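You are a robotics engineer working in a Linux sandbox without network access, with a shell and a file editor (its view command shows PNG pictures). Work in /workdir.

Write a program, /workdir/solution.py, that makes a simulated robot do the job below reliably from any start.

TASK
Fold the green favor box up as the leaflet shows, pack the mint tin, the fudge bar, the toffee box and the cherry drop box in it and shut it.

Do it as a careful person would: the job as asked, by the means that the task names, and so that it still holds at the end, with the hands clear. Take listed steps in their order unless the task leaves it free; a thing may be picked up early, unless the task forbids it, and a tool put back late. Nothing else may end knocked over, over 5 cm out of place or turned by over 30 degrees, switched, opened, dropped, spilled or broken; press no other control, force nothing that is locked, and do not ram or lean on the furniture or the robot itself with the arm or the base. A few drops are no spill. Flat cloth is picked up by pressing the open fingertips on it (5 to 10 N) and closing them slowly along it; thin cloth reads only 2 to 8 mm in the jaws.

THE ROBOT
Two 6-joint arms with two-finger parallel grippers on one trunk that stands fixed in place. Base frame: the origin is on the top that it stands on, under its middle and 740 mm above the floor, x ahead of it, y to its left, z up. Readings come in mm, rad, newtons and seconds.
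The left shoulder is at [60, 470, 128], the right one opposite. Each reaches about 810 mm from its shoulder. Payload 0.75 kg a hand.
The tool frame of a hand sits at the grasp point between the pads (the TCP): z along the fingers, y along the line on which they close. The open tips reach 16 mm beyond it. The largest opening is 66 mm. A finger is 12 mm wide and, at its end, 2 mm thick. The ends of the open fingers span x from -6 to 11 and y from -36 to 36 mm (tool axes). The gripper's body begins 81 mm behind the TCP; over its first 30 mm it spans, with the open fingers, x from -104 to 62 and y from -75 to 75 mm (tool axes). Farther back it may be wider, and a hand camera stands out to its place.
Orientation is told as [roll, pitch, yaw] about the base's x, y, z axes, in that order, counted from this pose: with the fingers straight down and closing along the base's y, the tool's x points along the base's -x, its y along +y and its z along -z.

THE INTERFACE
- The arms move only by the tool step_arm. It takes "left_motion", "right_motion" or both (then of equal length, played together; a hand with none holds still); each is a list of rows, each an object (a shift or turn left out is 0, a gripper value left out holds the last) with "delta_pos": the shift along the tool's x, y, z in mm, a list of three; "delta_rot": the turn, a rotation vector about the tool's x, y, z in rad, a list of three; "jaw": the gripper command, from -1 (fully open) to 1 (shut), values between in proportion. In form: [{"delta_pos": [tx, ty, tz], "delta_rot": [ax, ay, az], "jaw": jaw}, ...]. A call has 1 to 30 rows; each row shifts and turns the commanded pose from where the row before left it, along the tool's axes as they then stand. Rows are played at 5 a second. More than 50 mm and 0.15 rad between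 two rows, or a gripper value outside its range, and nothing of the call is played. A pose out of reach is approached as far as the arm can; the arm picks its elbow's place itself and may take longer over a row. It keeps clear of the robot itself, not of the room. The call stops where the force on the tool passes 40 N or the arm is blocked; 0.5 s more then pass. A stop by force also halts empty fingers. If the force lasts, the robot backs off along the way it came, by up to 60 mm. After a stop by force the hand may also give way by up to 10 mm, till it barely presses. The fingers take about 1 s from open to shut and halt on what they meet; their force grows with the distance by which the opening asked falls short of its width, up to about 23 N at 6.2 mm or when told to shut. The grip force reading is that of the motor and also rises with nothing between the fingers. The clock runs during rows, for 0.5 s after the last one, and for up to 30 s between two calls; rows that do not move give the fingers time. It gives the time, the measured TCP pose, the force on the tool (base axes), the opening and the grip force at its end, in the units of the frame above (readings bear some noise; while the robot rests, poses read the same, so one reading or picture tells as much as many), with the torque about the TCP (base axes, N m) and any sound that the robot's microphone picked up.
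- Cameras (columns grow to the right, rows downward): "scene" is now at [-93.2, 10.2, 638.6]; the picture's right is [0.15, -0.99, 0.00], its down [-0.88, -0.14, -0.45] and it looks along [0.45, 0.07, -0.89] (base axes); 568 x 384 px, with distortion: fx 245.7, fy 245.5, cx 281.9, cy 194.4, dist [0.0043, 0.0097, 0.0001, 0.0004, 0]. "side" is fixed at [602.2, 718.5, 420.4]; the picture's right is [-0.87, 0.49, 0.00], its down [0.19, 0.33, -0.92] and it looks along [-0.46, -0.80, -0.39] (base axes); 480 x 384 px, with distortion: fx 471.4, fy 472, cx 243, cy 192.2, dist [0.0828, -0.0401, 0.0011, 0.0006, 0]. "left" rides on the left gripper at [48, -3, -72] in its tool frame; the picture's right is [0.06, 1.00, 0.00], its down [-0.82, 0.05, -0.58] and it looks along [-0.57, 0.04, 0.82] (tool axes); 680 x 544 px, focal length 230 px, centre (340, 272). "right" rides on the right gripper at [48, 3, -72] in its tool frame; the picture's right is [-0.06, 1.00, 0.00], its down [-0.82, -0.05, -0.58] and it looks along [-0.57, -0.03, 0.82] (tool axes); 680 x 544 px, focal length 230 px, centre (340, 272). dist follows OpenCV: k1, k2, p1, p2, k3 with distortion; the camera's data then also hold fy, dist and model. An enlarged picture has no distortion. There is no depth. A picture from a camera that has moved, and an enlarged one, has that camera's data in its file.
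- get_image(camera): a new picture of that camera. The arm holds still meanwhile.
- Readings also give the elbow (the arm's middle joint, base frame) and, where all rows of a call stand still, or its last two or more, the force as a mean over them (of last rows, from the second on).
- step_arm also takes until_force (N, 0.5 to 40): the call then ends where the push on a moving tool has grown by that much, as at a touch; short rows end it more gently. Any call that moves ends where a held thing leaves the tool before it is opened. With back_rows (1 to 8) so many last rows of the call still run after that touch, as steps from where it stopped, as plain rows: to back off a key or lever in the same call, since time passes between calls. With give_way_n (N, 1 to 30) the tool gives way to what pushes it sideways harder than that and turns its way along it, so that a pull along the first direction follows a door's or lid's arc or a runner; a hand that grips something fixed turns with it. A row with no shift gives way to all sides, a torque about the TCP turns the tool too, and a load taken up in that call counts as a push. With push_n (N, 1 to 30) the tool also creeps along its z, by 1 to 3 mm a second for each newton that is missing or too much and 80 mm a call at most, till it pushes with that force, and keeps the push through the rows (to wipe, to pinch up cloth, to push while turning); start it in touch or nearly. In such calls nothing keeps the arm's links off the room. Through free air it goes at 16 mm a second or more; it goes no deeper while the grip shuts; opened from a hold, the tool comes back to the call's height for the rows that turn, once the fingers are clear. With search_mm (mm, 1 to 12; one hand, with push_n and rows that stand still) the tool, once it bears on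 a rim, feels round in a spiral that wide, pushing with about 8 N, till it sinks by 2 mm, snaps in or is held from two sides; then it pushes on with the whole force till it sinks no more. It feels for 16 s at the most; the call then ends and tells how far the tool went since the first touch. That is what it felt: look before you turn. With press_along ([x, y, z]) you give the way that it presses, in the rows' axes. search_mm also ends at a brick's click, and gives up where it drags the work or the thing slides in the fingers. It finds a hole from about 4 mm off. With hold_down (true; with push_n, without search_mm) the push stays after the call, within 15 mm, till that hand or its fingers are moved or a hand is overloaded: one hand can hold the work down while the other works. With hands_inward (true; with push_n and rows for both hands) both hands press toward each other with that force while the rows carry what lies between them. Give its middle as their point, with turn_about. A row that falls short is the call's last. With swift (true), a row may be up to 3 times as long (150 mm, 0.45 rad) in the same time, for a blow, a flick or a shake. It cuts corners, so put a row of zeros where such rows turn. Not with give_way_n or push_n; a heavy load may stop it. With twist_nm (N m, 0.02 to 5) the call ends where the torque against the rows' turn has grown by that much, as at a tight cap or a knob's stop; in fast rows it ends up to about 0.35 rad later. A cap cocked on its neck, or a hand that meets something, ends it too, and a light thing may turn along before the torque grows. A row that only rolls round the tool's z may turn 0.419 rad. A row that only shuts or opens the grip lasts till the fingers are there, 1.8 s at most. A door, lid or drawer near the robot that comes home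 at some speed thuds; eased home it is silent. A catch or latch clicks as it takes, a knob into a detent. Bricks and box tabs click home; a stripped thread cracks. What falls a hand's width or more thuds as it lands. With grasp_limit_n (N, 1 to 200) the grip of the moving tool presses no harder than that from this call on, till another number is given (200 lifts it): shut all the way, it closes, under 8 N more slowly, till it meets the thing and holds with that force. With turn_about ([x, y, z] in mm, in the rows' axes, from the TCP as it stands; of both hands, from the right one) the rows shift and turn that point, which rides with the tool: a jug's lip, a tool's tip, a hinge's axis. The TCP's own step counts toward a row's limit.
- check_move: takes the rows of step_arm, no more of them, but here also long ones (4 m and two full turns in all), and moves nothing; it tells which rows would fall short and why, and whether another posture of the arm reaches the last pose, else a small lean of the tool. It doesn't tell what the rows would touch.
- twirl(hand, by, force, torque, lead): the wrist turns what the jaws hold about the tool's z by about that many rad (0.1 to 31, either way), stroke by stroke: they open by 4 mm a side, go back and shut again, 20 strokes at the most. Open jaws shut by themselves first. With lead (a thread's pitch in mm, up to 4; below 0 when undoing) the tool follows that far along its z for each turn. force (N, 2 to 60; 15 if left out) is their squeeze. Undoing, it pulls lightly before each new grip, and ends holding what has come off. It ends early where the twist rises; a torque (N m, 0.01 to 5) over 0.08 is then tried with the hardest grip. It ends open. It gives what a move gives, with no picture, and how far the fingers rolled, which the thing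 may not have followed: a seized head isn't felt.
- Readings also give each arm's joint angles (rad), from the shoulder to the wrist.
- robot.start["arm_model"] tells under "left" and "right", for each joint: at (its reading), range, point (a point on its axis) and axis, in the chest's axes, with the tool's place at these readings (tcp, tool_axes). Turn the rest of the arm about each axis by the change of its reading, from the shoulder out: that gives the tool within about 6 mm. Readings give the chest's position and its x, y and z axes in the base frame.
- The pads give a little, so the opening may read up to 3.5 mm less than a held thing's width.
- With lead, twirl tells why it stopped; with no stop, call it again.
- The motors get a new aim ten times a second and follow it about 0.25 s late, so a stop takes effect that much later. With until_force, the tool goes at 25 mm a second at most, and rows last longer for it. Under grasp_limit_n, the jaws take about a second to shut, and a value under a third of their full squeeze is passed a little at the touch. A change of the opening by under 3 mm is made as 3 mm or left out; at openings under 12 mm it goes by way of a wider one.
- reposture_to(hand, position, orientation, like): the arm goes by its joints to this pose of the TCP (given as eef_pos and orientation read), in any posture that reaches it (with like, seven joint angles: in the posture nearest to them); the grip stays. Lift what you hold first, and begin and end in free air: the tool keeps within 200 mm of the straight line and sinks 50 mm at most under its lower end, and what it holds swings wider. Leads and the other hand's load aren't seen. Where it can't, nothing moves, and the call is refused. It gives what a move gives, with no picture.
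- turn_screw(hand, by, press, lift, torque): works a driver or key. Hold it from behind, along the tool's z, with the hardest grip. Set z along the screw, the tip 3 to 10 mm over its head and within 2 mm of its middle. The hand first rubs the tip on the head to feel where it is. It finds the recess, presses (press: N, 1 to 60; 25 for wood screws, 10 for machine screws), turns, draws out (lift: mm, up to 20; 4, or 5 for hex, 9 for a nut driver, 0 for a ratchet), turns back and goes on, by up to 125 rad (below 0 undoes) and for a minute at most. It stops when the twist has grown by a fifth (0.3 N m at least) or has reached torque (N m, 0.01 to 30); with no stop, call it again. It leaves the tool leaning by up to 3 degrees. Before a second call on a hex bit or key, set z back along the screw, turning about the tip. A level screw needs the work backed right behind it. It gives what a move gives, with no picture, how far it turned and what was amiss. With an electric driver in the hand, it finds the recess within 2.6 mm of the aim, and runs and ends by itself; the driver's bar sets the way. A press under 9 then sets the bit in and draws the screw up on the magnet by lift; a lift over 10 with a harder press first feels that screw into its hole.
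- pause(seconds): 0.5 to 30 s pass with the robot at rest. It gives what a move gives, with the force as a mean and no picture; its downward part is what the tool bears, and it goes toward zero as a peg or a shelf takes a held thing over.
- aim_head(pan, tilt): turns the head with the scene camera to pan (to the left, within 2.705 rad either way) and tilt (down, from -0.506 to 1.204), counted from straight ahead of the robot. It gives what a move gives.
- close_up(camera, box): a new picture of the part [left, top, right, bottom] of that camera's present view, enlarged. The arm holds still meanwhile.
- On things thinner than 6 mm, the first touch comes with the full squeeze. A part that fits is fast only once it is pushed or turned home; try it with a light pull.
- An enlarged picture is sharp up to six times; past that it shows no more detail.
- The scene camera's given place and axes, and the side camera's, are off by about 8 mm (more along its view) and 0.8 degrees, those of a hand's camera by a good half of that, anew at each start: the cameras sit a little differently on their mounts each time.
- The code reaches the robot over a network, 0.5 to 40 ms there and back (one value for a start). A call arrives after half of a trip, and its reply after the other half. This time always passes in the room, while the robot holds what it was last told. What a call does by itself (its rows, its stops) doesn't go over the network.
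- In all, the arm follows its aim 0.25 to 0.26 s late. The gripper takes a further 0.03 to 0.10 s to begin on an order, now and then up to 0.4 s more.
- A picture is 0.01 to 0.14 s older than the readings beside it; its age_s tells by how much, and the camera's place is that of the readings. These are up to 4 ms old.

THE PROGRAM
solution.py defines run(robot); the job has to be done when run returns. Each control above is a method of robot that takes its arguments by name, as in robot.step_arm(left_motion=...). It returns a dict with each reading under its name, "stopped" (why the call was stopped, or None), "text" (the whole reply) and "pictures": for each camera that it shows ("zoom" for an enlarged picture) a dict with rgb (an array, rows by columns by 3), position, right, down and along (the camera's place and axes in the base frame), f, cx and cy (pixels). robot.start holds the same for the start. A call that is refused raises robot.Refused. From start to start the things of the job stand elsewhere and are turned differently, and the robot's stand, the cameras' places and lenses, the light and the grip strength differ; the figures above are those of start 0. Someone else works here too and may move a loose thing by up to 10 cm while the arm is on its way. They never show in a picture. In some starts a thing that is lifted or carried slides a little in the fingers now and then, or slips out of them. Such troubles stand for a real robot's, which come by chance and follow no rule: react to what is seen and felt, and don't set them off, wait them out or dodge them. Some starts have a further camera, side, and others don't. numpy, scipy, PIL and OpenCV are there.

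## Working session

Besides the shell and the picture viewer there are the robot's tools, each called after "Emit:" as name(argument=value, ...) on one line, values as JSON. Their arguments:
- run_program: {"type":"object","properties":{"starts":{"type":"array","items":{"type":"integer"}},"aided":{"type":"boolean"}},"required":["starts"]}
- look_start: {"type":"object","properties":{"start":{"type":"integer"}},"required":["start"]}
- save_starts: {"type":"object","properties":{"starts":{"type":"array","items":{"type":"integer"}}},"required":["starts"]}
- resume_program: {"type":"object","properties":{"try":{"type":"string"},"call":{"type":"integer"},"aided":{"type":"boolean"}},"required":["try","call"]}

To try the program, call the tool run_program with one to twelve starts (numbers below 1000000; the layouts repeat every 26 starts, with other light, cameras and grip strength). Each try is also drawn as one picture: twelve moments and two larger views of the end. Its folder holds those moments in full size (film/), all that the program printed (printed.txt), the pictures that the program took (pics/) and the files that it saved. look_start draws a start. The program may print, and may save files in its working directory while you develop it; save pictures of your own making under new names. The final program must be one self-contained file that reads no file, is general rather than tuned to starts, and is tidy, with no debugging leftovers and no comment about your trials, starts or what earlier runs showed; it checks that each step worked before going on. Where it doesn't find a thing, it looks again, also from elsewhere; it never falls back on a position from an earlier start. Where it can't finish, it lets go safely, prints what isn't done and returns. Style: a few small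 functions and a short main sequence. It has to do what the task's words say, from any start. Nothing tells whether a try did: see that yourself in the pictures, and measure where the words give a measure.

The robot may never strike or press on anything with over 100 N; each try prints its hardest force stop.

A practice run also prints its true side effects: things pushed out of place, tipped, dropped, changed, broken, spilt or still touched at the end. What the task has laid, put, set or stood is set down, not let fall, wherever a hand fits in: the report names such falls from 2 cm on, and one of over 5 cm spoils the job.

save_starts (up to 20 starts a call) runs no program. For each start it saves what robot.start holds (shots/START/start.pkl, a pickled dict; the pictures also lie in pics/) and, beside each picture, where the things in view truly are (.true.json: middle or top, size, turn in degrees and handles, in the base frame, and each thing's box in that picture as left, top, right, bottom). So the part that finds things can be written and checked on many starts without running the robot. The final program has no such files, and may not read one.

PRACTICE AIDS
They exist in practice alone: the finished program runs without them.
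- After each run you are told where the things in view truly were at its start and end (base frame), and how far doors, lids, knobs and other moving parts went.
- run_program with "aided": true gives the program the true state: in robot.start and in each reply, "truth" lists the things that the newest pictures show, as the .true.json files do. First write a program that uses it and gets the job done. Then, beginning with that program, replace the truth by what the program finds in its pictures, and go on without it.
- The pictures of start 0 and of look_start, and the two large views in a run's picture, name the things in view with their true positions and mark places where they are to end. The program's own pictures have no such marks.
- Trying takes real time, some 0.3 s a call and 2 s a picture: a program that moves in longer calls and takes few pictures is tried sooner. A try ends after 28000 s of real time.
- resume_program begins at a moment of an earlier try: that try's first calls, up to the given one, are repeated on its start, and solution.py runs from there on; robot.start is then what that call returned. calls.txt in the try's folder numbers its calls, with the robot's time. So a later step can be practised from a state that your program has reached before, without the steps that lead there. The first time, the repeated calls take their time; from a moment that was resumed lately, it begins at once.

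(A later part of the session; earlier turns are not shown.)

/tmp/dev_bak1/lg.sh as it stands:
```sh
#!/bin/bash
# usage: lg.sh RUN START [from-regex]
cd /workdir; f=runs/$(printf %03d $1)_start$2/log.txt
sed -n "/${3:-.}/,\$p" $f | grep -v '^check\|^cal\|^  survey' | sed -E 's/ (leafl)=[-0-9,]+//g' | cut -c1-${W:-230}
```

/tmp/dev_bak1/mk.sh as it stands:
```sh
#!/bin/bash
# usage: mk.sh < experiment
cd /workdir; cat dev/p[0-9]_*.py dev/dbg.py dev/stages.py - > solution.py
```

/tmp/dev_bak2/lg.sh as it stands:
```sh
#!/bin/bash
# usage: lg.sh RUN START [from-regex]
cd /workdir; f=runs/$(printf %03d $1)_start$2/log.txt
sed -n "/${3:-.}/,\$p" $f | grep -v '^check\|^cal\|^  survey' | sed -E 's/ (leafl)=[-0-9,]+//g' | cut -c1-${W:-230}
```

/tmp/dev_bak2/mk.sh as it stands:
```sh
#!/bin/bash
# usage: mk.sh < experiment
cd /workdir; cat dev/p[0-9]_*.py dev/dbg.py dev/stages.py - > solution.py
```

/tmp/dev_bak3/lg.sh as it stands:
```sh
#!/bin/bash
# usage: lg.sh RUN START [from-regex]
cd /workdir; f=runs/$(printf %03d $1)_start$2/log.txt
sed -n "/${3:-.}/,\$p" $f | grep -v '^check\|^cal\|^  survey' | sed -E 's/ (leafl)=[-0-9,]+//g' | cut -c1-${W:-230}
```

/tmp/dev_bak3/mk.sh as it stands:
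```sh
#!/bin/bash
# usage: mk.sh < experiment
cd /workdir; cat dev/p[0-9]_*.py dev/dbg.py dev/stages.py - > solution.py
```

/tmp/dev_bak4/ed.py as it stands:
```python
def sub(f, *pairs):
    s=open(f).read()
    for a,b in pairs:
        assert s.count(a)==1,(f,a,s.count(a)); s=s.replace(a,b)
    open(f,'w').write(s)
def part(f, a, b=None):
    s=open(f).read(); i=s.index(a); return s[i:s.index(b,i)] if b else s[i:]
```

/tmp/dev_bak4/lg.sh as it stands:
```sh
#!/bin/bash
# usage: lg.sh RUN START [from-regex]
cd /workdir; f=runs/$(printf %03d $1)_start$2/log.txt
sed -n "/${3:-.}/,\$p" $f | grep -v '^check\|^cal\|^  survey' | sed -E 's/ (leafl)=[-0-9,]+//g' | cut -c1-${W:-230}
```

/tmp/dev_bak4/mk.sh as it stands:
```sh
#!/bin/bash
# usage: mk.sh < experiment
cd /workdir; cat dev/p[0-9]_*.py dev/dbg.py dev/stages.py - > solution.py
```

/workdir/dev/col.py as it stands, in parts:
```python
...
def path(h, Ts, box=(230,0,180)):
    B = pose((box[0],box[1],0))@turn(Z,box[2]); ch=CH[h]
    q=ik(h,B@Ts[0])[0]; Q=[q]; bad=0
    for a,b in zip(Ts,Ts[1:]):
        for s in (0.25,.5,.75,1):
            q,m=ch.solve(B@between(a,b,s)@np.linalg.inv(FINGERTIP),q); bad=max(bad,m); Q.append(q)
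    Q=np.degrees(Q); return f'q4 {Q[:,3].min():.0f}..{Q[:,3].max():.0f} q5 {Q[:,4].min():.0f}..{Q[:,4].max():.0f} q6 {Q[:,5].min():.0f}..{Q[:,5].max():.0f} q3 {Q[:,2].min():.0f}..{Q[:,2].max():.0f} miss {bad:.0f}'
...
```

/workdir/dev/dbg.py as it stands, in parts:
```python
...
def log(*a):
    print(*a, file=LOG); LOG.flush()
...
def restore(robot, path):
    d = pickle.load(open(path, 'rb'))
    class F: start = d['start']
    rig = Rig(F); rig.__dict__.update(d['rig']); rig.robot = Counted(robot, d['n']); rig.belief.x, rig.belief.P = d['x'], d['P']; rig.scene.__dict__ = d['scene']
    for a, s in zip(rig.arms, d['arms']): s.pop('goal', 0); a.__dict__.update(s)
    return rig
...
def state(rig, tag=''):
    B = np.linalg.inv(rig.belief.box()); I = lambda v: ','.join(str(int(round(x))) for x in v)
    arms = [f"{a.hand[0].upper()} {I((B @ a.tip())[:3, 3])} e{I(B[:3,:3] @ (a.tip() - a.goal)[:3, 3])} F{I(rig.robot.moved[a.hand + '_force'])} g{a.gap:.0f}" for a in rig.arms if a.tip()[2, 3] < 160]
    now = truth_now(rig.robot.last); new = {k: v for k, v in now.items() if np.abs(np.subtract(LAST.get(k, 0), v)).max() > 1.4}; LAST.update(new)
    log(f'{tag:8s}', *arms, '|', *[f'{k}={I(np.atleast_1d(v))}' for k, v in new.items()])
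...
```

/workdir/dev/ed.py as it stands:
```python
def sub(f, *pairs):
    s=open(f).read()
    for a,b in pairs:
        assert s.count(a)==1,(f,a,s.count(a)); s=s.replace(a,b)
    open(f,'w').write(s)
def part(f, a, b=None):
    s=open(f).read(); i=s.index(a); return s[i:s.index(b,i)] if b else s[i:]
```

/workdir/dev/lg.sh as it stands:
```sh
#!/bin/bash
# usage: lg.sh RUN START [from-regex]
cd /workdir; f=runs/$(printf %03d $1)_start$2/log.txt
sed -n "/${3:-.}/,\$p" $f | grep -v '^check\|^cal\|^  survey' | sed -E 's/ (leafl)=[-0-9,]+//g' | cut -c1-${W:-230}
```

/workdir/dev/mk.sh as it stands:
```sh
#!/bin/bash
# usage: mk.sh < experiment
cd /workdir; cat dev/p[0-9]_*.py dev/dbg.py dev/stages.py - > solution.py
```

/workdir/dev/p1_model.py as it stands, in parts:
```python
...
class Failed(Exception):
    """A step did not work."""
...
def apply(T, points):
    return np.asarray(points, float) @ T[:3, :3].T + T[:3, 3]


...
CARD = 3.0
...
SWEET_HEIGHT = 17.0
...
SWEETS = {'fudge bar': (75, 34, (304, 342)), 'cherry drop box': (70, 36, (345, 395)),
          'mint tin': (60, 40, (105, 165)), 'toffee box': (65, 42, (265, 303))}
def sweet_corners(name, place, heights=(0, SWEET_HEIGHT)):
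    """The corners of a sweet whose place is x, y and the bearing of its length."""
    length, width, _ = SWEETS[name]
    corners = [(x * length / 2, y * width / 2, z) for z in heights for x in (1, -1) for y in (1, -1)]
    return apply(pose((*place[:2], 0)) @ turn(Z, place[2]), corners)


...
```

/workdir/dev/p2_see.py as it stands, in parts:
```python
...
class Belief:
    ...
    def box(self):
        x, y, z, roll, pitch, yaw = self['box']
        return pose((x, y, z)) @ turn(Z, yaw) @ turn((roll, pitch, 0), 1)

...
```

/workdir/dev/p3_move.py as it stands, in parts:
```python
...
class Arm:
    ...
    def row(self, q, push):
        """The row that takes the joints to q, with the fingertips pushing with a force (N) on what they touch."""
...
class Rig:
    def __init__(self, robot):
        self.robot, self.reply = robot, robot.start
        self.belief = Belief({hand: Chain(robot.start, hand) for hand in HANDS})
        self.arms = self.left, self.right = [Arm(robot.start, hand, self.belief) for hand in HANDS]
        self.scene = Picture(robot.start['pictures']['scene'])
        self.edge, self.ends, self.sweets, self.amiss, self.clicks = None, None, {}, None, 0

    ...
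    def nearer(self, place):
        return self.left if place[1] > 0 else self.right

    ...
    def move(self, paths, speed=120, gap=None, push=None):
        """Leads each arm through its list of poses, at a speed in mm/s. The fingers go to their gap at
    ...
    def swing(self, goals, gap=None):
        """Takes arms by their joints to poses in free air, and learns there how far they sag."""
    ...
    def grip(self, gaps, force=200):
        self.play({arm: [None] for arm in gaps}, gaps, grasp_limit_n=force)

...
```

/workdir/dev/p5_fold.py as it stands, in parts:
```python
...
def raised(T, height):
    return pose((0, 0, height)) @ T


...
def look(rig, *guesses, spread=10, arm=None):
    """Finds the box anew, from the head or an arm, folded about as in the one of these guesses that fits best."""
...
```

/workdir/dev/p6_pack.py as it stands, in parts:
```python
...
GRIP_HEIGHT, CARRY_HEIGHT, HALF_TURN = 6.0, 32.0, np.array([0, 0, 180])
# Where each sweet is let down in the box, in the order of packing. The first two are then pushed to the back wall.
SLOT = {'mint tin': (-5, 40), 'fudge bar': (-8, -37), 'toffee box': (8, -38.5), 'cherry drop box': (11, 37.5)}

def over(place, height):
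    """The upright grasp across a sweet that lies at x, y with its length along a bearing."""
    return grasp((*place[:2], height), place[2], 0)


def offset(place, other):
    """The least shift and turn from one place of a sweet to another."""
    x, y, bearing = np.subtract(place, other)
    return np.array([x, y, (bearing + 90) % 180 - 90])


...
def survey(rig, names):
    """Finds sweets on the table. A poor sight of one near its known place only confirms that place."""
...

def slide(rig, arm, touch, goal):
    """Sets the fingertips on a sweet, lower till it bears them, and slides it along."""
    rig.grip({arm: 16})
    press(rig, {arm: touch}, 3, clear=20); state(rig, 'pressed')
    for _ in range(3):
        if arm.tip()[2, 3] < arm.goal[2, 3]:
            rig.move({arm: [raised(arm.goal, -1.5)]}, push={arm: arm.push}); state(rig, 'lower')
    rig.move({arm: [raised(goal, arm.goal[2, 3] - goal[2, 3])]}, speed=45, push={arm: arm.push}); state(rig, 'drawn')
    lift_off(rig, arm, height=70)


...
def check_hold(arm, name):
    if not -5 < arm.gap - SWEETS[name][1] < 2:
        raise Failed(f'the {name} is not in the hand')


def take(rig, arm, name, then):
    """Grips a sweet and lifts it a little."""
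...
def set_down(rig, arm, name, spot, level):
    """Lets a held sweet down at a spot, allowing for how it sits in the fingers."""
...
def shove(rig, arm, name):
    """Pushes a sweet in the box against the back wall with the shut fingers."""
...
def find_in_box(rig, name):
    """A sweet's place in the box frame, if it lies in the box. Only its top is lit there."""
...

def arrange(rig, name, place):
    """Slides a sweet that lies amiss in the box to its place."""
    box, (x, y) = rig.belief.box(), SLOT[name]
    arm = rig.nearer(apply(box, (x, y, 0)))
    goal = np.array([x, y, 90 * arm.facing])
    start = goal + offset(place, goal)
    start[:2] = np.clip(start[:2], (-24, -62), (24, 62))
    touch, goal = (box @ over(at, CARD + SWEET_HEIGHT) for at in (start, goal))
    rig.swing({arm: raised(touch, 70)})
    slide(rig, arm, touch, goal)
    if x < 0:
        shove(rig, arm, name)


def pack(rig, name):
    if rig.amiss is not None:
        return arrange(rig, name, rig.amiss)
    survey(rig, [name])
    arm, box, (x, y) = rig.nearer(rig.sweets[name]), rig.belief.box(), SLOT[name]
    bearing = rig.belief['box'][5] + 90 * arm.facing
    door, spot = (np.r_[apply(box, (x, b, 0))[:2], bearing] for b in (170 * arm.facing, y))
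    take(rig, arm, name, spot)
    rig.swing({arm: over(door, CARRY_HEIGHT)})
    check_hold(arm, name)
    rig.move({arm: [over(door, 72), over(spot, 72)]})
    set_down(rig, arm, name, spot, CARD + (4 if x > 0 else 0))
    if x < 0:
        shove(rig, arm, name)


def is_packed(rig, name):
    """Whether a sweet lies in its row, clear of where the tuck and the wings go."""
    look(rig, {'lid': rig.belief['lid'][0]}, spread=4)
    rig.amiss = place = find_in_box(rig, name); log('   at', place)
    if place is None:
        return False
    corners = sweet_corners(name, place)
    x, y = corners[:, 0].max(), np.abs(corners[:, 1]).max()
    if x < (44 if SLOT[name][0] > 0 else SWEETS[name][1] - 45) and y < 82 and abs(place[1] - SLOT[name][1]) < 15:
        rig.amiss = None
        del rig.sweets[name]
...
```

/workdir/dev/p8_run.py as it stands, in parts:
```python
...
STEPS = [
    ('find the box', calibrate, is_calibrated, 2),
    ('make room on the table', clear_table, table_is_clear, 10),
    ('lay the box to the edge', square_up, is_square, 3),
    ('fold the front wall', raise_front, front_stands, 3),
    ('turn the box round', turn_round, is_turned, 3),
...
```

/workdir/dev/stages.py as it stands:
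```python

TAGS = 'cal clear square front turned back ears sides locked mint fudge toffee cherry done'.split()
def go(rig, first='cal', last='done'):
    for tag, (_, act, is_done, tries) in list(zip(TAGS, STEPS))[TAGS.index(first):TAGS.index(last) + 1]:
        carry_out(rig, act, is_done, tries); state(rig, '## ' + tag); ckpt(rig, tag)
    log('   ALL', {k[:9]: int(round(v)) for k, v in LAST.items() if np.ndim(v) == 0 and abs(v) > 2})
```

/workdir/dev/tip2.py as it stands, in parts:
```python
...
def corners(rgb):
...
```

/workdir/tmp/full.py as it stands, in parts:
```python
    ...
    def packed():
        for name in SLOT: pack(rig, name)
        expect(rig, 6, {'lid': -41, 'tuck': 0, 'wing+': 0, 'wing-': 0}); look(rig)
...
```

View /workdir/tmp/v.png

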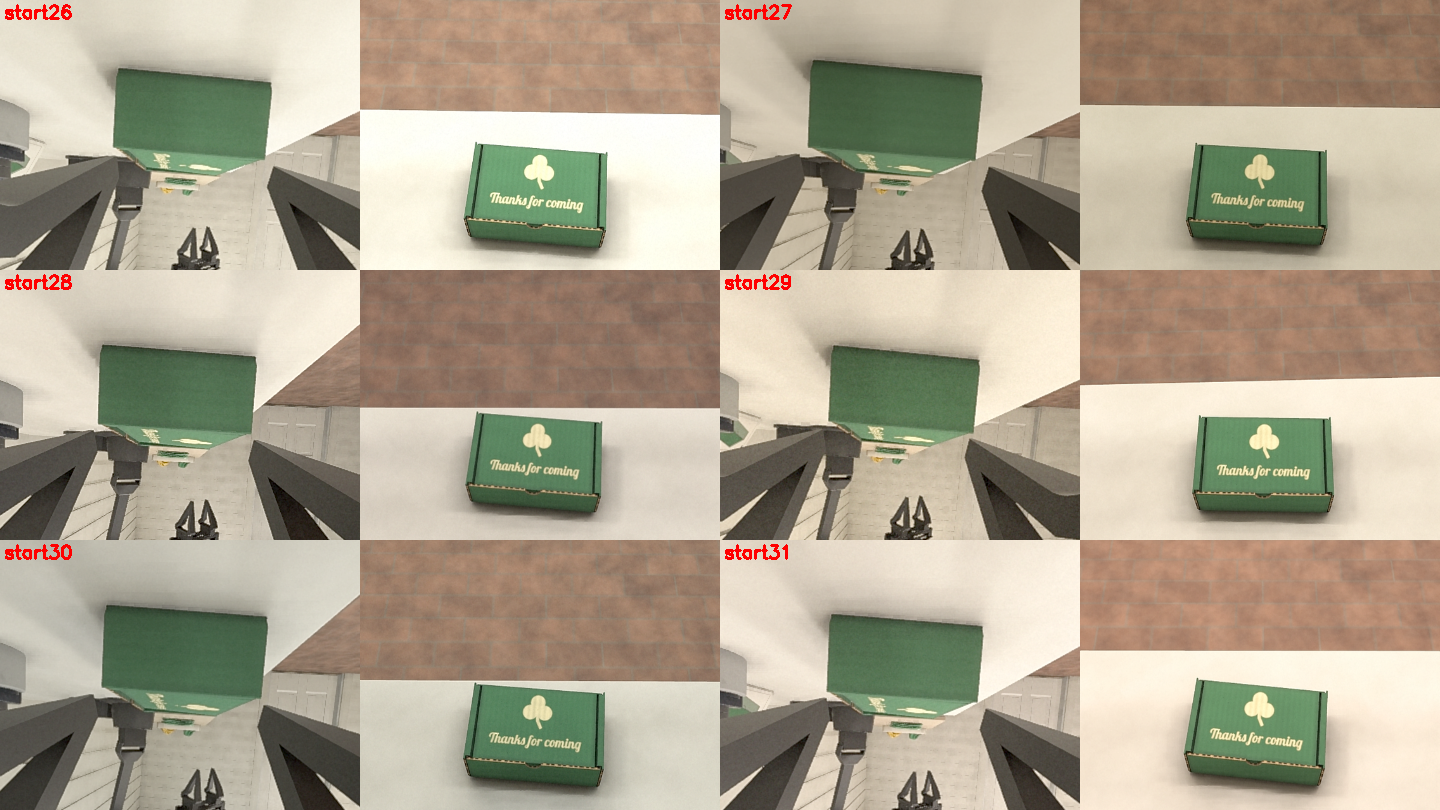

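```bash
cd /workdir; grep -h '^along' runs/*/log.txt | awk '{v=$2<0?-$2:$2; h[int(v)]++} END{for(k in h) print k, h[k]}' | sort -n | tr '\n' ';'; echo; grep -H '^along' runs/*/log.txt | awk '{v=$2<0?-$2:$2; if (v>2.5) print}' | tail -20; grep -H 'STOP' runs/0[56]*/log.txt | sed -E 's/.*STOP//; s/[0-9]+/N/g' | sort | uniq -c | sort -rn | head; grep CKPT runs/062_start22/log.txt | tr '\n' ';'; grep -c . runs/062_start22/calls.txt; grep -n check_move runs/062_start22/calls.txt | cut -c1-60
```

```text
0 129;1 48;2 15;3 4;4 2;15 1;
runs/050_start8/log.txt:along -15.0
runs/056_start7/log.txt:along -4 L 6,-89,57 e0,0,1 F3,-4,19 g44 R 8,91,57 e2,2,1 F8,-1,16 g43 |
runs/056_start7/log.txt:along 4  L 6,-89,57 e0,0,1 F3,-4,18 g44 R 7,92,57 e1,3,1 F-10,0,15 g44 |
runs/058_start10/log.txt:along 3.0
runs/058_start10/log.txt:along 2.9
runs/058_start2/log.txt:along 2.6
runs/059_start15/log.txt:along -2.9
runs/061_start12/log.txt:along 3.4
runs/062_start21/log.txt:along -3.6
runs/062_start23/log.txt:along -3.2
     56  stopped in row N (left hand): the held thing left the tool; the commanded pose is now the measured one
     51  stopped in row N (right hand): the held thing left the tool; the commanded pose is now the measured one
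      4  stopped in row N (left hand): the force on the tool passed its limit at N N (the readings are from after the stop); the commanded pose is now the measured one
      1  stopped in row N (right hand): the force on the tool passed its limit at N N (the readings are from after the stop); the commanded pose is now the measured one
CKPT cal call 24 t 28.5;CKPT clear call 56 t 57.9;CKPT square call 71 t 77.7;CKPT front call 99 t 162.0;CKPT turned call 108 t 184.9;CKPT back call 140 t 248.1;CKPT ears call 185 t 348.7;CKPT sides call 246 t 454.1;CKPT locked call 260 t 486.5;CKPT mint call 294 t 519.8;CKPT fudge call 325 t 552.4;CKPT toffee call 357 t 582.2;CKPT cherry call 387 t 611.8;CKPT wings call 423 t 704.5;CKPT done call 455 t 767.0;455
27:27 29.3 s check_move
263:263 486.9 s check_move
297:297 520.5 s check_move
328:328 553.1 s check_move
360:360 582.9 s check_move
```

```bash
cd /workdir; cat > dev/inject.py <<'E'
_pack = pack
FAULTS = {}
def drop(rig, arm):
    rig.grip({arm: 60}); rig.grip({arm: 0}); raise Failed('injected slip')
def faulty(rig, name):
    fault = FAULTS.pop(name, None)
    if fault is None: return _pack(rig, name)
    survey(rig, [name])
    arm, box, (x, y) = rig.nearer(rig.sweets[name]), rig.belief.box(), SLOT[name]
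    bearing = rig.belief['box'][5] + 90 * arm.facing
    door, spot = (np.r_[apply(box, (x, b, 0))[:2], bearing] for b in (170 * arm.facing, y))
    take(rig, arm, name, spot)
    rig.swing({arm: over(door, CARRY_HEIGHT)})
    if fault == 'table': drop(rig, arm)
    rig.move({arm: [over(door, 72)]})
    if fault == 'stop': raise Failed('injected stop')
    a, b, turned, height = fault
    at = np.r_[apply(box, (a, b * arm.facing, 0))[:2], bearing + turned]
    rig.move({arm: [over(at, 72), over(at, height)]}); drop(rig, arm)
for k, name in enumerate(SLOT):
    STEPS[9 + k] = (STEPS[9 + k][0], partial(faulty, name=name), *STEPS[9 + k][2:])
E
(cat dev/inject.py; cat <<'E'
def experiment(robot):
    rig = restore(robot, '/workdir/runs/062_start22/ck_locked.pkl')
    FAULTS.update({'mint tin': 'table', 'fudge bar': (14, 45, 20, 40), 'toffee box': 'stop', 'cherry drop box': (20, 52, 12, 40)})
    go(rig, 'mint', 'cherry')
E
) | dev/mk.sh
```

```text
(no output)
```

Emit:
resume_program(try="062_start22", call=260, aided=true)

```text
start 22: the program ran to its end; ended at 656 s after 146 calls; force stops 0; side effects: none; picture: runs/064_start22/film.png
truly, at the start (base frame, mm): green favor box middle [155.0, 23.0, 2.0], turned 79.0 degrees; mint tin middle [296.0, -265.0, 9.0], turned 15.0 degrees; green favor box inside top [151.0, 23.0, 3.0], turned 79.0 degrees; fudge bar middle [122.0, -277.0, 9.0], turned 32.0 degrees; toffee box middle [193.0, 320.0, 9.0], turned 40.0 degrees; cherry drop box middle [71.0, 288.0, 9.0], turned 70.0 degrees; green favor box left front ear middle [211.0, -104.0, 2.0], turned to -0.0 degrees (shut 90.0, open 0.0); green favor box front wall middle [234.0, 7.0, 2.0], turned to 0.0 degrees (shut 90.0, open 0.0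); green favor box right front ear middle [255.0, 119.0, 2.0], turned to -0.0 degrees (shut 90.0, open 0.0); green favor box left outer wall middle [132.0, -95.0, 2.0], turned to -0.0 degrees (shut 90.0, open 0.0); green favor box right inner wall middle [190.0, 199.0, 2.0], turned to 0.0 degrees (shut 90.0, open 0.0); green favor box left wall top middle [127.0, -124.0, 2.0], turned to 0.0 degrees (shut 90.0, open 0.0); green favor box right wall top middle [184.0, 170.0, 2.0], turned to 0.0 degrees (shut 90.0, open 0.0); green favor box left inner wall middle [121.0, -153.0, 2.0], turned to 0.0 degrees (shut 90.0, open 0.0); green favor box right outer wall middle [178.0, 140.0, 2.0], turned to -0.0 degrees (shut 90.0, open 0.0); green favor box right back ear middle [99.0, 149.0, 2.0], turned to 0.0 degrees (shut 90.0, open 0.0)
truly, at the end (base frame, mm): green favor box middle [262.0, 194.0, 2.0], turned -35.0 degrees; mint tin middle [308.0, 200.0, 12.0], turned 145.0 degrees; green favor box inside top [264.0, 197.0, 3.0], turned -35.0 degrees; fudge bar middle [244.0, 249.0, 12.0], turned 145.0 degrees; toffee box middle [296.0, 343.0, 9.0], turned 90.0 degrees; cherry drop box middle [71.0, 288.0, 9.0], turned 70.0 degrees; green favor box tuck flap middle [338.0, 303.0, 154.0], turned to 0.2 degrees (shut 90.0, open 0.0); green favor box lid middle [312.0, 265.0, 96.0], turned to -38.4 degrees (shut 90.0, open 0.0); green favor box left lid wing middle [229.0, 323.0, 96.0], turned to 0.1 degrees (shut 90.0, open 0.0); green favor box right lid wing middle [395.0, 207.0, 96.0], turned to -1.0 degrees (shut 90.0, open 0.0); green favor box back wall middle [293.0, 238.0, 28.0], turned to 89.8 degrees (shut 90.0, open 0.0); green favor box left wall top middle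 [188.0, 245.0, 55.0], turned to 88.2 degrees (shut 90.0, open 0.0); green favor box left back ear middle [205.0, 270.0, 27.0], turned to 89.5 degrees (shut 90.0, open 0.0); green favor box left inner wall middle [191.0, 243.0, 29.0], turned to 91.0 degrees (shut 90.0, open 0.0); green favor box left outer wall middle [185.0, 247.0, 28.0], turned to 89.5 degrees (shut 90.0, open 0.0); green favor box right wall top middle [335.0, 142.0, 55.0], turned to 89.1 degrees (shut 90.0, open 0.0)
truly, parts that move: green favor box left front ear turns from 90 (shut) to 0 (open) degrees: -0 at the start, -74.6 to 156.2 on the way, 89.5 at the end; green favor box front wall turns from 90 (shut) to 0 (open) degrees: 0 at the start, 0 to 159.6 on the way, 89 at the end; green favor box right front ear turns from 90 (shut) to 0 (open) degrees: -0 at the start, -74.6 to 159.7 on the way, 89.5 at the end; green favor box left outer wall turns from 90 (shut) to 0 (open) degrees: -0 at the start, -0.1 to 90.5 on the way, 89.5 at the end; green favor box right inner wall turns from 90 (shut) to 0 (open) degrees: 0 at the start, 0 to 109.1 on the way, 90 at the end; green favor box left wall top turns from 90 (shut) to 0 (open) degrees: 0 at the start, 0 to 99.2 on the way, 88.2 at the end; green favor box right wall top turns from 90 (shut) to 0 (open) degrees: 0 at the start, 0 to 99 on the way, 89.1 at the end; green favor box left inner wall turns from 90 (shut) to 0 (open) degrees: 0 at the start, 0 to 109.8 on the way, 91 at the end
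Trouble: injected slip
Trouble: injected slip
```

```bash
cd /workdir; W=190 dev/lg.sh 64 22 | grep -v '^  hover\|in hand\|^along' | tail -50; sed -n '330,410p' runs/064_start22/calls.txt | awk '{printf "%s %s %s; ", $1,$2,$4}' | tail -c 900
```

```text
look [92.9] 0.5 [ 229.7    1.  -179.6] {'lid': -38}
  in box fudge bar 0.89
   at [ 22.9  39.4 287.4]
NOT DONE
pressed  L 21,41,20 e-2,2,0 F3,-8,15 g16 | front ear-=90
drawn    L -7,-35,20 e1,2,0 F3,-9,2 g16 | mint =263,-33,11,81 fudge=239,38,11,77
shoved   L -17,-34,10 e-1,3,1 F-5,8,0 g0 | box=266,-1,1,-188,0 mint =289,-40,11,73 fudge=277,34,11,68
look [92.6] 0.49 [ 261.8   -2.2 -188.2] {'lid': -39}
  in box fudge bar 0.96
   at [ -6.3 -36.4 255.4]
NOT DONE
pressed  L -7,-36,20 e-1,1,0 F1,-1,15 g16 |
drawn    L -8,-35,21 e0,2,1 F-5,7,4 g16 |
shoved   L -17,-37,10 e-1,0,1 F-5,9,0 g0 | box=295,-7,1,-201,0 mint =309,-51,11,60 fudge=314,25,11,54
look [92.] 0.44 [ 290.8   -9.4 -201.1] {'lid': -36}
  in box fudge bar 0.96
   at [ -6.2 -37.4 253.5]
NOT DONE
pressed  L -7,-37,21 e-1,1,1 F2,-3,8 g16 |
drawn    L -8,-36,20 e0,1,1 F-7,8,4 g16 |
shoved   L -17,-37,11 e-1,0,2 F-6,9,0 g0 | box=322,-19,1,-214,0 mint =325,-65,11,47 fudge=349,8,11,40
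look [91.3] 0.43 [ 317.4  -21.4 -214. ] {'lid': -38}
  in box fudge bar 0.95
   at [ -7.3 -37.4 253.7]
NOT DONE
pressed  L -8,-37,21 e-1,0,1 F2,0,11 g16 |
drawn    L -7,-36,21 e1,1,1 F-6,8,3 g16 |
shoved   L -18,-39,10 e-2,-2,1 F-6,10,0 g0 | box=351,-31,1,-210,23 mint =359,-77,9,52 fudge=403,-11,-10,58
look BAD [-178.2]
look BAD [10.8]
Traceback (most recent call last):
  File "solution.py", line 1712, in run
    try: experiment(robot)
         ~~~~~~~~~~^^^^^^^
  File "solution.py", line 1808, in experiment
    go(rig, 'mint', 'cherry')
    ~~^^^^^^^^^^^^^^^^^^^^^^^
  File "solution.py", line 1782, in go
    carry_out(rig, act, is_done, tries); state(rig, '## ' + tag); ckpt(rig, tag)
    ~~~~~~~~~^^^^^^^^^^^^^^^^^^^^^^^^^^
  File "solution.py", line 1589, in carry_out
    if is_done(rig):
       ~~~~~~~^^^^^
  File "solution.py", line 1400, in is_packed
    look(rig, {'lid': rig.belief['lid'][0]}, spread=4)
    ~~~~^^^^^^^^^^^^^^^^^^^^^^^^^^^^^^^^^^^^^^^^^^^^^^
  File "solution.py", line 864, in look
    raise Failed('the box is not as expected')
<run_path>.Failed: the box is not as expected

362 595.7 step_arm; 363 596.6 step_arm; 364 597.7 step_arm; 365 598.5 step_arm; 366 599.4 step_arm; 367 600.8 step_arm; 368 601.9 step_arm; 369 603.0 step_arm; 370 605.8 step_arm; 371 607.7 step_arm; 372 608.5 step_arm; 373 609.6 step_arm; 374 612.5 step_arm; 375 612.5 close_up; 376 612.8 close_up; 377 616.5 step_arm; 378 617.6 step_arm; 379 618.8 step_arm; 380 619.5 step_arm; 381 620.5 step_arm; 382 622.0 step_arm; 383 623.1 step_arm; 384 624.3 step_arm; 385 627.0 step_arm; 386 629.0 step_arm; 387 629.7 step_arm; 388 630.9 step_arm; 389 634.0 step_arm; 390 634.1 close_up; 391 634.4 close_up; 392 638.4 step_arm; 393 639.4 step_arm; 394 640.5 step_arm; 395 641.2 step_arm; 396 642.2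 step_arm; 397 643.8 step_arm; 398 645.0 step_arm; 399 646.1 step_arm; 400 648.9 step_arm; 401 650.8 step_arm; 402 651.5 step_arm; 403 652.7 step_arm; 404 656.2 step_arm; 405 656.2 close_up; 406 656.4 close_up; 
```

View /workdir/runs/064_start22/film.png

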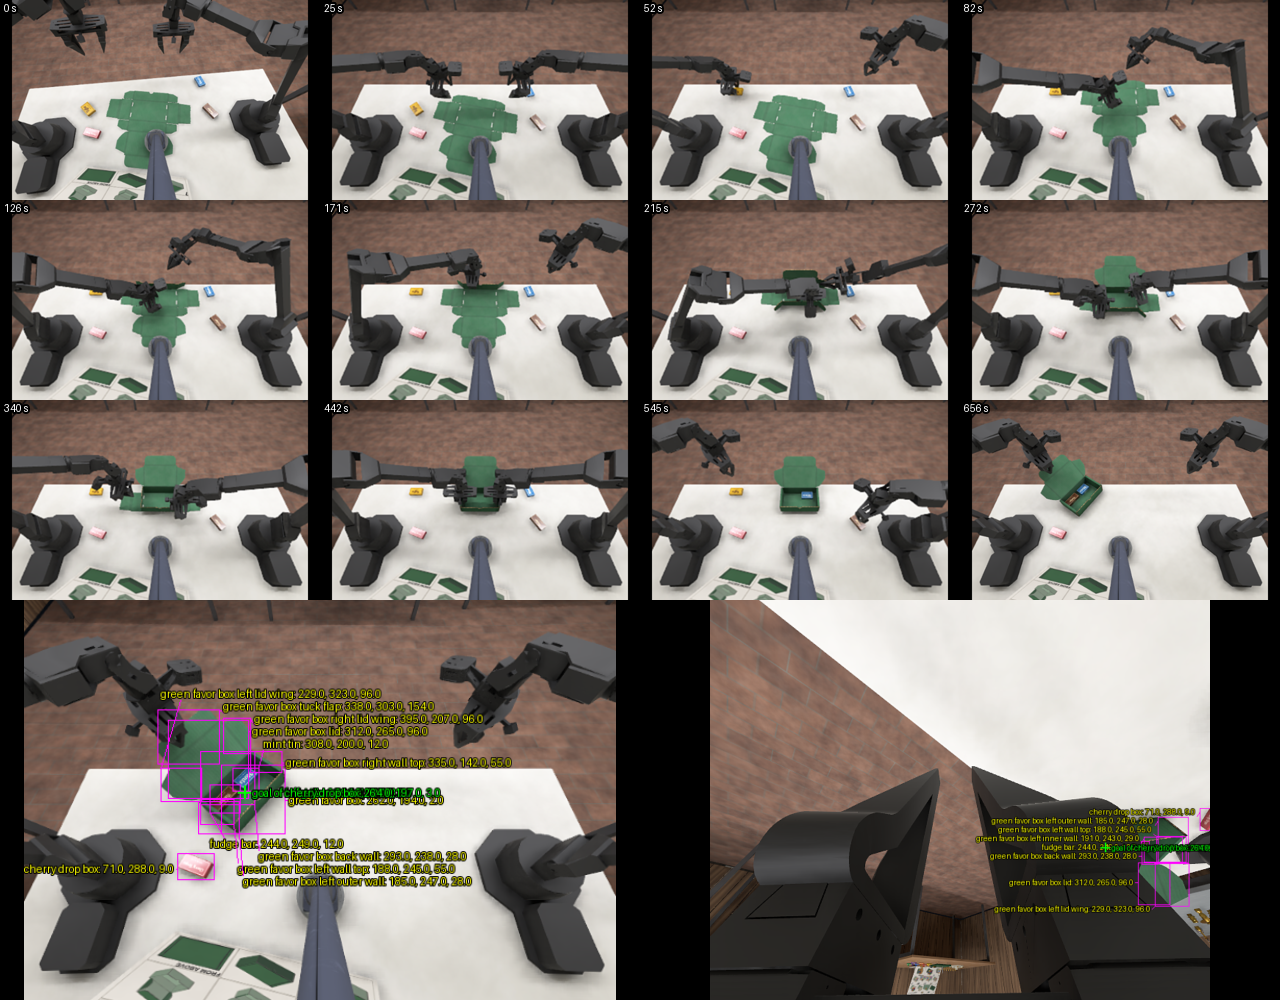

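```bash
cd /workdir; python3 - <<'E'
import sys; sys.path.insert(0,'dev')
from ed import *
f='dev/p6_pack.py'
sub(f,
("SLOT = {'mint tin': (-5, 40), 'fudge bar': (-8, -37), 'toffee box': (8, -38.5), 'cherry drop box': (11, 37.5)}",
 "SLOT = {'mint tin': (-5, 43), 'fudge bar': (-8, -37), 'toffee box': (8, -40.5), 'cherry drop box': (11, 39)}"),
("def slide(rig, arm, touch, goal):", "def slide(rig, arm, touch, *way):"),
("""    rig.move({arm: [raised(goal, arm.goal[2, 3] - goal[2, 3])]}, speed=45, push={arm: arm.push}); state(rig, 'drawn')
""","""    rig.move({arm: [raised(T, arm.goal[2, 3] - T[2, 3]) for T in way]}, speed=45, push={arm: arm.push}); state(rig, 'drawn')
"""),
(part(f,'def arrange('),'''def arrange(rig, name, place):
    """Slides a sweet that lies amiss in the box to its place, by way of the front row."""
    box, (x, y) = rig.belief.box(), SLOT[name]
    arm = rig.nearer(apply(box, (x, y, 0)))
    goal = np.array([x, y, 90 * arm.facing])
    start = goal + offset(place, goal)
    start[:2] = np.clip(start[:2], (-24, -62), (24, 62))
    way = [box @ over(at, CARD + SWEET_HEIGHT) for at in (start, (16, start[1], goal[2]), (16, *goal[1:]), goal)]
    rig.swing({arm: raised(way[0], 70)})
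    slide(rig, arm, *way)
    if x < 0:
        shove(rig, arm, name)


def level_for(rig, name):
    """The height at which a sweet is let go: over the floor, or over another sweet that lies in its place."""
    def outline(name, place):
        return cv2.convexHull(np.float32(sweet_corners(name, place)[:4, :2]))

    slot = outline(name, (*SLOT[name], 90))
    if any(cv2.intersectConvexConvex(slot, outline(*other))[0] > 100 for other in rig.packed.items()):
        return CARD + SWEET_HEIGHT
    return CARD + (4 if SLOT[name][0] > 0 else 0)


def pack(rig, name):
    if name in rig.packed:
        return arrange(rig, name, rig.packed[name])
    survey(rig, [name])
    arm, box, (x, y) = rig.nearer(rig.sweets[name]), rig.belief.box(), SLOT[name]
    bearing, level = rig.belief['box'][5] + 90 * arm.facing, level_for(rig, name)
    door, spot = (np.r_[apply(box, (x, b, 0))[:2], bearing] for b in (170 * arm.facing, y))
    take(rig, arm, name, spot)
    rig.swing({arm: over(door, CARRY_HEIGHT)})
    check_hold(arm, name)
    rig.move({arm: [over(door, 72), over(spot, 72)]})
    set_down(rig, arm, name, spot, level)
    if level == CARD:
        shove(rig, arm, name)


def is_packed(rig, name):
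    """Whether a sweet lies clear of where the tuck and the wings go, and in its row unless it was slid already."""
    look(rig, {'lid': rig.belief['lid'][0]}, spread=4)
    was_slid = rig.packed.pop(name, None) is not None
    place = find_in_box(rig, name); log('   at', place)
    if place is None:
        return False
    rig.packed[name] = place
    rig.sweets.pop(name, None)
    corners, (x, y) = sweet_corners(name, place), SLOT[name]
    front, side = corners[:, 0].max(), np.abs(corners[:, 1]).max()
    in_row = abs(place[1] - y) < 15 and (x > 0 or front < SWEETS[name][1] - 45)
    return front < 44 and side < 82 and (in_row or was_slid)
'''))
sub('dev/p3_move.py',("self.edge, self.ends, self.sweets, self.amiss, self.clicks = None, None, {}, None, 0","self.edge, self.ends, self.sweets, self.packed, self.clicks = None, None, {}, {}, 0"))
E
(cat dev/inject.py; cat <<'E'
def experiment(robot):
    rig = restore(robot, '/workdir/runs/062_start22/ck_locked.pkl')
    FAULTS.update({'fudge bar': (14, 45, 20, 40), 'toffee box': 'stop', 'cherry drop box': (20, 52, 12, 40)})
    go(rig, 'mint', 'done')
E
) | dev/mk.sh
```

```text
(no output)
```

Emit:
resume_program(try="062_start22", call=260, aided=true)

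```text
start 22: the program ran to its end; ended at 869 s after 281 calls; force stops 0; side effects: none; picture: runs/065_start22/film.png
truly, at the start (base frame, mm): green favor box middle [155.0, 23.0, 2.0], turned 79.0 degrees; mint tin middle [296.0, -265.0, 9.0], turned 15.0 degrees; green favor box inside top [151.0, 23.0, 3.0], turned 79.0 degrees; fudge bar middle [122.0, -277.0, 9.0], turned 32.0 degrees; toffee box middle [193.0, 320.0, 9.0], turned 40.0 degrees; cherry drop box middle [71.0, 288.0, 9.0], turned 70.0 degrees; green favor box left front ear middle [211.0, -104.0, 2.0], turned to -0.0 degrees (shut 90.0, open 0.0); green favor box front wall middle [234.0, 7.0, 2.0], turned to 0.0 degrees (shut 90.0, open 0.0); green favor box right front ear middle [255.0, 119.0, 2.0], turned to -0.0 degrees (shut 90.0, open 0.0); green favor box left outer wall middle [132.0, -95.0, 2.0], turned to -0.0 degrees (shut 90.0, open 0.0); green favor box right inner wall middle [190.0, 199.0, 2.0], turned to 0.0 degrees (shut 90.0, open 0.0); green favor box left wall top middle [127.0, -124.0, 2.0], turned to 0.0 degrees (shut 90.0, open 0.0); green favor box right wall top middle [184.0, 170.0, 2.0], turned to 0.0 degrees (shut 90.0, open 0.0); green favor box left inner wall middle [121.0, -153.0, 2.0], turned to 0.0 degrees (shut 90.0, open 0.0); green favor box right outer wall middle [178.0, 140.0, 2.0], turned to -0.0 degrees (shut 90.0, open 0.0); green favor box right back ear middle [99.0, 149.0, 2.0], turned to 0.0 degrees (shut 90.0, open 0.0)
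truly, at the end (base frame, mm): green favor box middle [273.0, -4.0, 2.0], turned -93.0 degrees; mint tin middle [303.0, -52.0, 12.0], turned 87.0 degrees; green favor box inside top [277.0, -4.0, 3.0], turned -93.0 degrees; fudge bar middle [310.0, 31.0, 12.0], turned 87.0 degrees; toffee box middle [266.0, 38.0, 12.0], turned 87.0 degrees; cherry drop box middle [259.0, -41.0, 12.0], turned 88.0 degrees; green favor box right wall top middle [268.0, -94.0, 55.0], turned to 89.1 degrees (shut 90.0, open 0.0); green favor box left wall top middle [279.0, 86.0, 55.0], turned to 88.1 degrees (shut 90.0, open 0.0); green favor box right outer wall middle [268.0, -97.0, 28.0], turned to 89.5 degrees (shut 90.0, open 0.0); green favor box left outer wall middle [279.0, 90.0, 28.0], turned to 89.5 degrees (shut 90.0, open 0.0); green favor box right inner wall middle [268.0, -90.0, 29.0], turned to 90.2 degrees (shut 90.0, open 0.0); green favor box right lid wing middle [269.0, -86.0, 33.0], turned to 88.8 degrees (shut 90.0, open 0.0); green favor box left inner wall middle [278.0, 83.0, 29.0], turned to 91.1 degrees (shut 90.0, open 0.0); green favor box left lid wing middle [278.0, 79.0, 33.0], turned to 88.8 degrees (shut 90.0, open 0.0); green favor box lid middle [274.0, -4.0, 52.0], turned to 91.0 degrees (shut 90.0, open 0.0); green favor box back wall middle [327.0, -7.0, 28.0], turned to 91.4 degrees (shut 90.0, open 0.0)
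truly, parts that move: green favor box left front ear turns from 90 (shut) to 0 (open) degrees: -0 at the start, -0 to 89.5 on the way, 89.5 at the end; green favor box front wall turns from 90 (shut) to 0 (open) degrees: 0 at the start, 0 to 89.6 on the way, 89 at the end; green favor box right front ear turns from 90 (shut) to 0 (open) degrees: -0 at the start, -0 to 89.5 on the way, 89.5 at the end; green favor box left outer wall turns from 90 (shut) to 0 (open) degrees: -0 at the start, -0 to 90.5 on the way, 89.5 at the end; green favor box right inner wall turns from 90 (shut) to 0 (open) degrees: 0 at the start, 0 to 90.2 on the way, 90.2 at the end; green favor box left wall top turns from 90 (shut) to 0 (open) degrees: 0 at the start, 0 to 88.3 on the way, 88.1 at the end; green favor box right wall top turns from 90 (shut) to 0 (open) degrees: 0 at the start, 0 to 89.2 on the way, 89.1 at the end; green favor box left inner wall turns from 90 (shut) to 0 (open) degrees: 0 at the start, 0 to 91.1 on the way, 91.1 at the end
Trouble: injected slip
Trouble: injected stop
Trouble: injected slip
```

```bash
cd /workdir; W=170 dev/lg.sh 65 22 | grep -E 'TROUB|NOT|   at|##|drawn|shoved|pressed|ALL|BAD|Fail|CLOSE'
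```

```text
  CLOSE {('r', 'wing+'): (14, 'd405', '8/14')}
shoved   R -11,42,11 e-1,-1,2 F-4,-8,0 g0 | box=238,2,1,-180,0 mint =271,-44,11,90
   at [-30.7  45.6 269.6]
## mint  | front ear-=90
TROUBLE injected slip
   at [ 25.4  42.  290.8]
NOT DONE
pressed  L 23,43,20 e-1,1,0 F0,1,11 g16 | front ear+=90
drawn    L -7,-36,20 e1,1,0 F-5,9,4 g16 | fudge=238,40,11,110
shoved   L -13,-30,21 e3,7,12 F-9,7,10 g0 | box=270,-5,1,-180,0 mint =302,-51,11,90 fudge=272,33,11,109
   at [ -0.4 -43.1 288.8]
NOT DONE
pressed  L 0,-43,20 e0,0,0 F2,-4,15 g16 | fudge=270,39,11,109
drawn    L -8,-36,20 e0,1,0 F-7,8,3 g16 | fudge=280,34,11,99
shoved   L -18,-36,10 e-2,1,1 F-5,10,0 g0 | box=274,-3,1,-182,0 mint =304,-50,11,88 fudge=311,32,11,88
   at [-36.  -35.8 270.2]
## fudge |
TROUBLE injected stop
   at None
NOT DONE
   at [  8.7 -40.3 270.2]
## toffee | toffe=267,38,12,88
TROUBLE injected slip
   at None
NOT DONE
   at [ 11.1  37.1 270.6]
## cherry | cherr=259,-40,12,90
  CLOSE {('r', 'hand'): (6, 'cam', '3/9')}
  CLOSE {('r', 'hand'): (8, 'f+u', '0/12')}
  CLOSE {('l', 'lid'): (-2, 'f+', '1/3'), ('l', 'tuck'): (0, 'f-', '2/3')}
  CLOSE {('l', 'lid'): (11, 'f+', '0/13'), ('l', 'tuck'): (10, 'f-', '0/13')}
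## done  |
   ALL {'outer+': 90, 'top+': 89, 'inner+': 90, 'top-': 88, 'outer-': 90, 'back': 91, 'inner-': 91, 'lid': 90, 'front': 90, 'back ear-': 90, 'front ear': 90, 'back ear+':
```

```bash
cd /workdir; python3 - <<'E'
import sys; sys.path.insert(0,'dev')
from ed import *
sub('dev/p6_pack.py',("    goal = np.array([x, y, 90 * arm.facing])\n","    goal = np.array([x if x > 0 else -20, y, 90 * arm.facing])\n"))
E
(cat dev/inject.py; cat <<'E'
def experiment(robot):
    rig = restore(robot, '/workdir/runs/062_start22/ck_locked.pkl')
    FAULTS.update({'mint tin': (0, 62, 0, 72), 'fudge bar': (-8, 15, 0, 72), 'toffee box': (8, 104, 0, 72), 'cherry drop box': (11, 78, 0, 72)})
    go(rig, 'mint', 'done')
E
) | dev/mk.sh
```

```text
(no output)
```

Emit:
resume_program(try="062_start22", call=260, aided=true)

```text
start 22: the program ran to its end; ended at 715 s after 183 calls; force stops 0; side effects: none; picture: runs/066_start22/film.png
truly, at the start (base frame, mm): green favor box middle [155.0, 23.0, 2.0], turned 79.0 degrees; mint tin middle [296.0, -265.0, 9.0], turned 15.0 degrees; green favor box inside top [151.0, 23.0, 3.0], turned 79.0 degrees; fudge bar middle [122.0, -277.0, 9.0], turned 32.0 degrees; toffee box middle [193.0, 320.0, 9.0], turned 40.0 degrees; cherry drop box middle [71.0, 288.0, 9.0], turned 70.0 degrees; green favor box left front ear middle [211.0, -104.0, 2.0], turned to -0.0 degrees (shut 90.0, open 0.0); green favor box front wall middle [234.0, 7.0, 2.0], turned to 0.0 degrees (shut 90.0, open 0.0); green favor box right front ear middle [255.0, 119.0, 2.0], turned to -0.0 degrees (shut 90.0, open 0.0); green favor box left outer wall middle [132.0, -95.0, 2.0], turned to -0.0 degrees (shut 90.0, open 0.0); green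 favor box right inner wall middle [190.0, 199.0, 2.0], turned to 0.0 degrees (shut 90.0, open 0.0); green favor box left wall top middle [127.0, -124.0, 2.0], turned to 0.0 degrees (shut 90.0, open 0.0); green favor box right wall top middle [184.0, 170.0, 2.0], turned to 0.0 degrees (shut 90.0, open 0.0); green favor box left inner wall middle [121.0, -153.0, 2.0], turned to 0.0 degrees (shut 90.0, open 0.0); green favor box right outer wall middle [178.0, 140.0, 2.0], turned to -0.0 degrees (shut 90.0, open 0.0); green favor box right back ear middle [99.0, 149.0, 2.0], turned to 0.0 degrees (shut 90.0, open 0.0)
truly, at the end (base frame, mm): green favor box middle [238.0, 1.0, 2.0], turned -89.0 degrees; mint tin middle [270.0, -25.0, 12.0], turned 91.0 degrees; green favor box inside top [242.0, 1.0, 3.0], turned -89.0 degrees; fudge bar middle [196.0, -19.0, 20.0], turned 93.0 degrees; toffee box middle [296.0, 343.0, 9.0], turned 90.0 degrees; cherry drop box middle [71.0, 288.0, 9.0], turned 70.0 degrees; green favor box left lid wing middle [329.0, 103.0, 93.0], turned to 0.1 degrees (shut 90.0, open 0.0); green favor box right lid wing middle [331.0, -100.0, 92.0], turned to -1.0 degrees (shut 90.0, open 0.0); green favor box right wall top middle [239.0, -90.0, 55.0], turned to 89.2 degrees (shut 90.0, open 0.0); green favor box left wall top middle [237.0, 91.0, 55.0], turned to 88.3 degrees (shut 90.0, open 0.0); green favor box right outer wall middle [239.0, -93.0, 28.0], turned to 89.5 degrees (shut 90.0, open 0.0); green favor box left outer wall middle [237.0, 94.0, 28.0], turned to 89.5 degrees (shut 90.0, open 0.0); green favor box right inner wall middle [239.0, -86.0, 29.0], turned to 90.0 degrees (shut 90.0, open 0.0); green favor box left inner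 wall middle [237.0, 87.0, 29.0], turned to 90.9 degrees (shut 90.0, open 0.0); green favor box right front ear middle [208.0, -90.0, 27.0], turned to 89.5 degrees (shut 90.0, open 0.0); green favor box left front ear middle [206.0, 90.0, 27.0], turned to 89.5 degrees (shut 90.0, open 0.0)
truly, parts that move: green favor box left front ear turns from 90 (shut) to 0 (open) degrees: -0 at the start, -0 to 89.5 on the way, 89.5 at the end; green favor box front wall turns from 90 (shut) to 0 (open) degrees: 0 at the start, 0 to 89.5 on the way, 89.5 at the end; green favor box right front ear turns from 90 (shut) to 0 (open) degrees: -0 at the start, -0 to 89.5 on the way, 89.5 at the end; green favor box left outer wall turns from 90 (shut) to 0 (open) degrees: -0 at the start, -0 to 89.5 on the way, 89.5 at the end; green favor box right inner wall turns from 90 (shut) to 0 (open) degrees: 0 at the start, 0 to 90 on the way, 90 at the end; green favor box left wall top turns from 90 (shut) to 0 (open) degrees: 0 at the start, 0 to 88.3 on the way, 88.3 at the end; green favor box right wall top turns from 90 (shut) to 0 (open) degrees: 0 at the start, 0 to 89.2 on the way, 89.2 at the end; green favor box left inner wall turns from 90 (shut) to 0 (open) degrees: 0 at the start, 0 to 90.9 on the way, 90.9 at the end
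Trouble: injected slip
Trouble: injected slip
Trouble: the fudge bar is not in sight
Trouble: the fudge bar is not where it was
Trouble: the fudge bar is not in sight
Trouble: the fudge bar is not in sight
Trouble: the fudge bar is not in sight
```

```bash
cd /workdir; W=170 dev/lg.sh 66 22 | grep -E 'TROUB|NOT|   at|##|drawn|shoved|pressed|ALL|BAD|Fail|trouble|STOP'
```

```text
TROUBLE injected slip
trouble  R -1,61,73 e-1,-1,1 F-2,-5,0 g0 | mint =236,-59,32,89 front=90
   at [-11.2  63.4 293.3]
NOT DONE
pressed  R -11,62,20 e0,0,0 F1,4,15 g16 | box=236,0,1,-180,0 mint =236,-52,11,90 front ear+=90
drawn    R -19,43,21 e1,0,0 F-6,-8,4 g16 | mint =249,-31,11,72
shoved   R -11,42,10 e-1,-1,1 F-4,-7,0 g0 | mint =270,-25,11,91
   at [-30.8  25.3 269.9]
## mint  | box=238,1,2,-179,0 front ear-=90
TROUBLE injected slip
trouble  R -7,14,72 e1,-1,0 F-3,-5,-1 g0 | fudge=223,-17,20,91
   at [ -3.   17.9 269.7]
NOT DONE
pressed  L -8,20,25 e-5,2,5 F4,-5,10 g16 |
drawn    L -21,-39,17 e-1,-2,-3 F-4,9,0 g16 | fudge=196,-19,20,93
shoved   L -18,-36,9 e-2,1,0 F-4,7,0 g0 |
   at None
NOT DONE
TROUBLE the fudge bar is not in sight
trouble  L 0,-288,150 e0,2,0 F0,2,-1 g66 R 4,288,150 e-1,-1,0 F-2,-2,-1 g66 |
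   at None
NOT DONE
TROUBLE the fudge bar is not where it was
trouble  L 1,-289,151 e0,1,1 F0,1,0 g66 R -74,211,46 e1,1,1 F1,1,4 g66 |
   at None
NOT DONE
TROUBLE the fudge bar is not in sight
trouble  L 0,-289,151 e0,2,1 F0,1,0 g66 R 3,288,151 e-1,-1,1 F1,0,2 g66 |
   at None
NOT DONE
TROUBLE the fudge bar is not in sight
trouble  L 0,-289,151 e0,2,1 F-2,2,0 g66 R 4,289,151 e-1,-1,1 F0,0,1 g66 |
   at None
NOT DONE
TROUBLE the fudge bar is not in sight
trouble  L 1,-289,151 e0,1,1 F0,1,0 g66 R 4,288,151 e-1,-1,1 F-1,-2,-1 g66 |
   at None
NOT DONE
    carry_out(rig, act, is_done, tries); state(rig, '## ' + tag); ckpt(rig, tag)
    raise Failed(f'no success in {tries} tries')
<run_path>.Failed: no success in 7 tries
```

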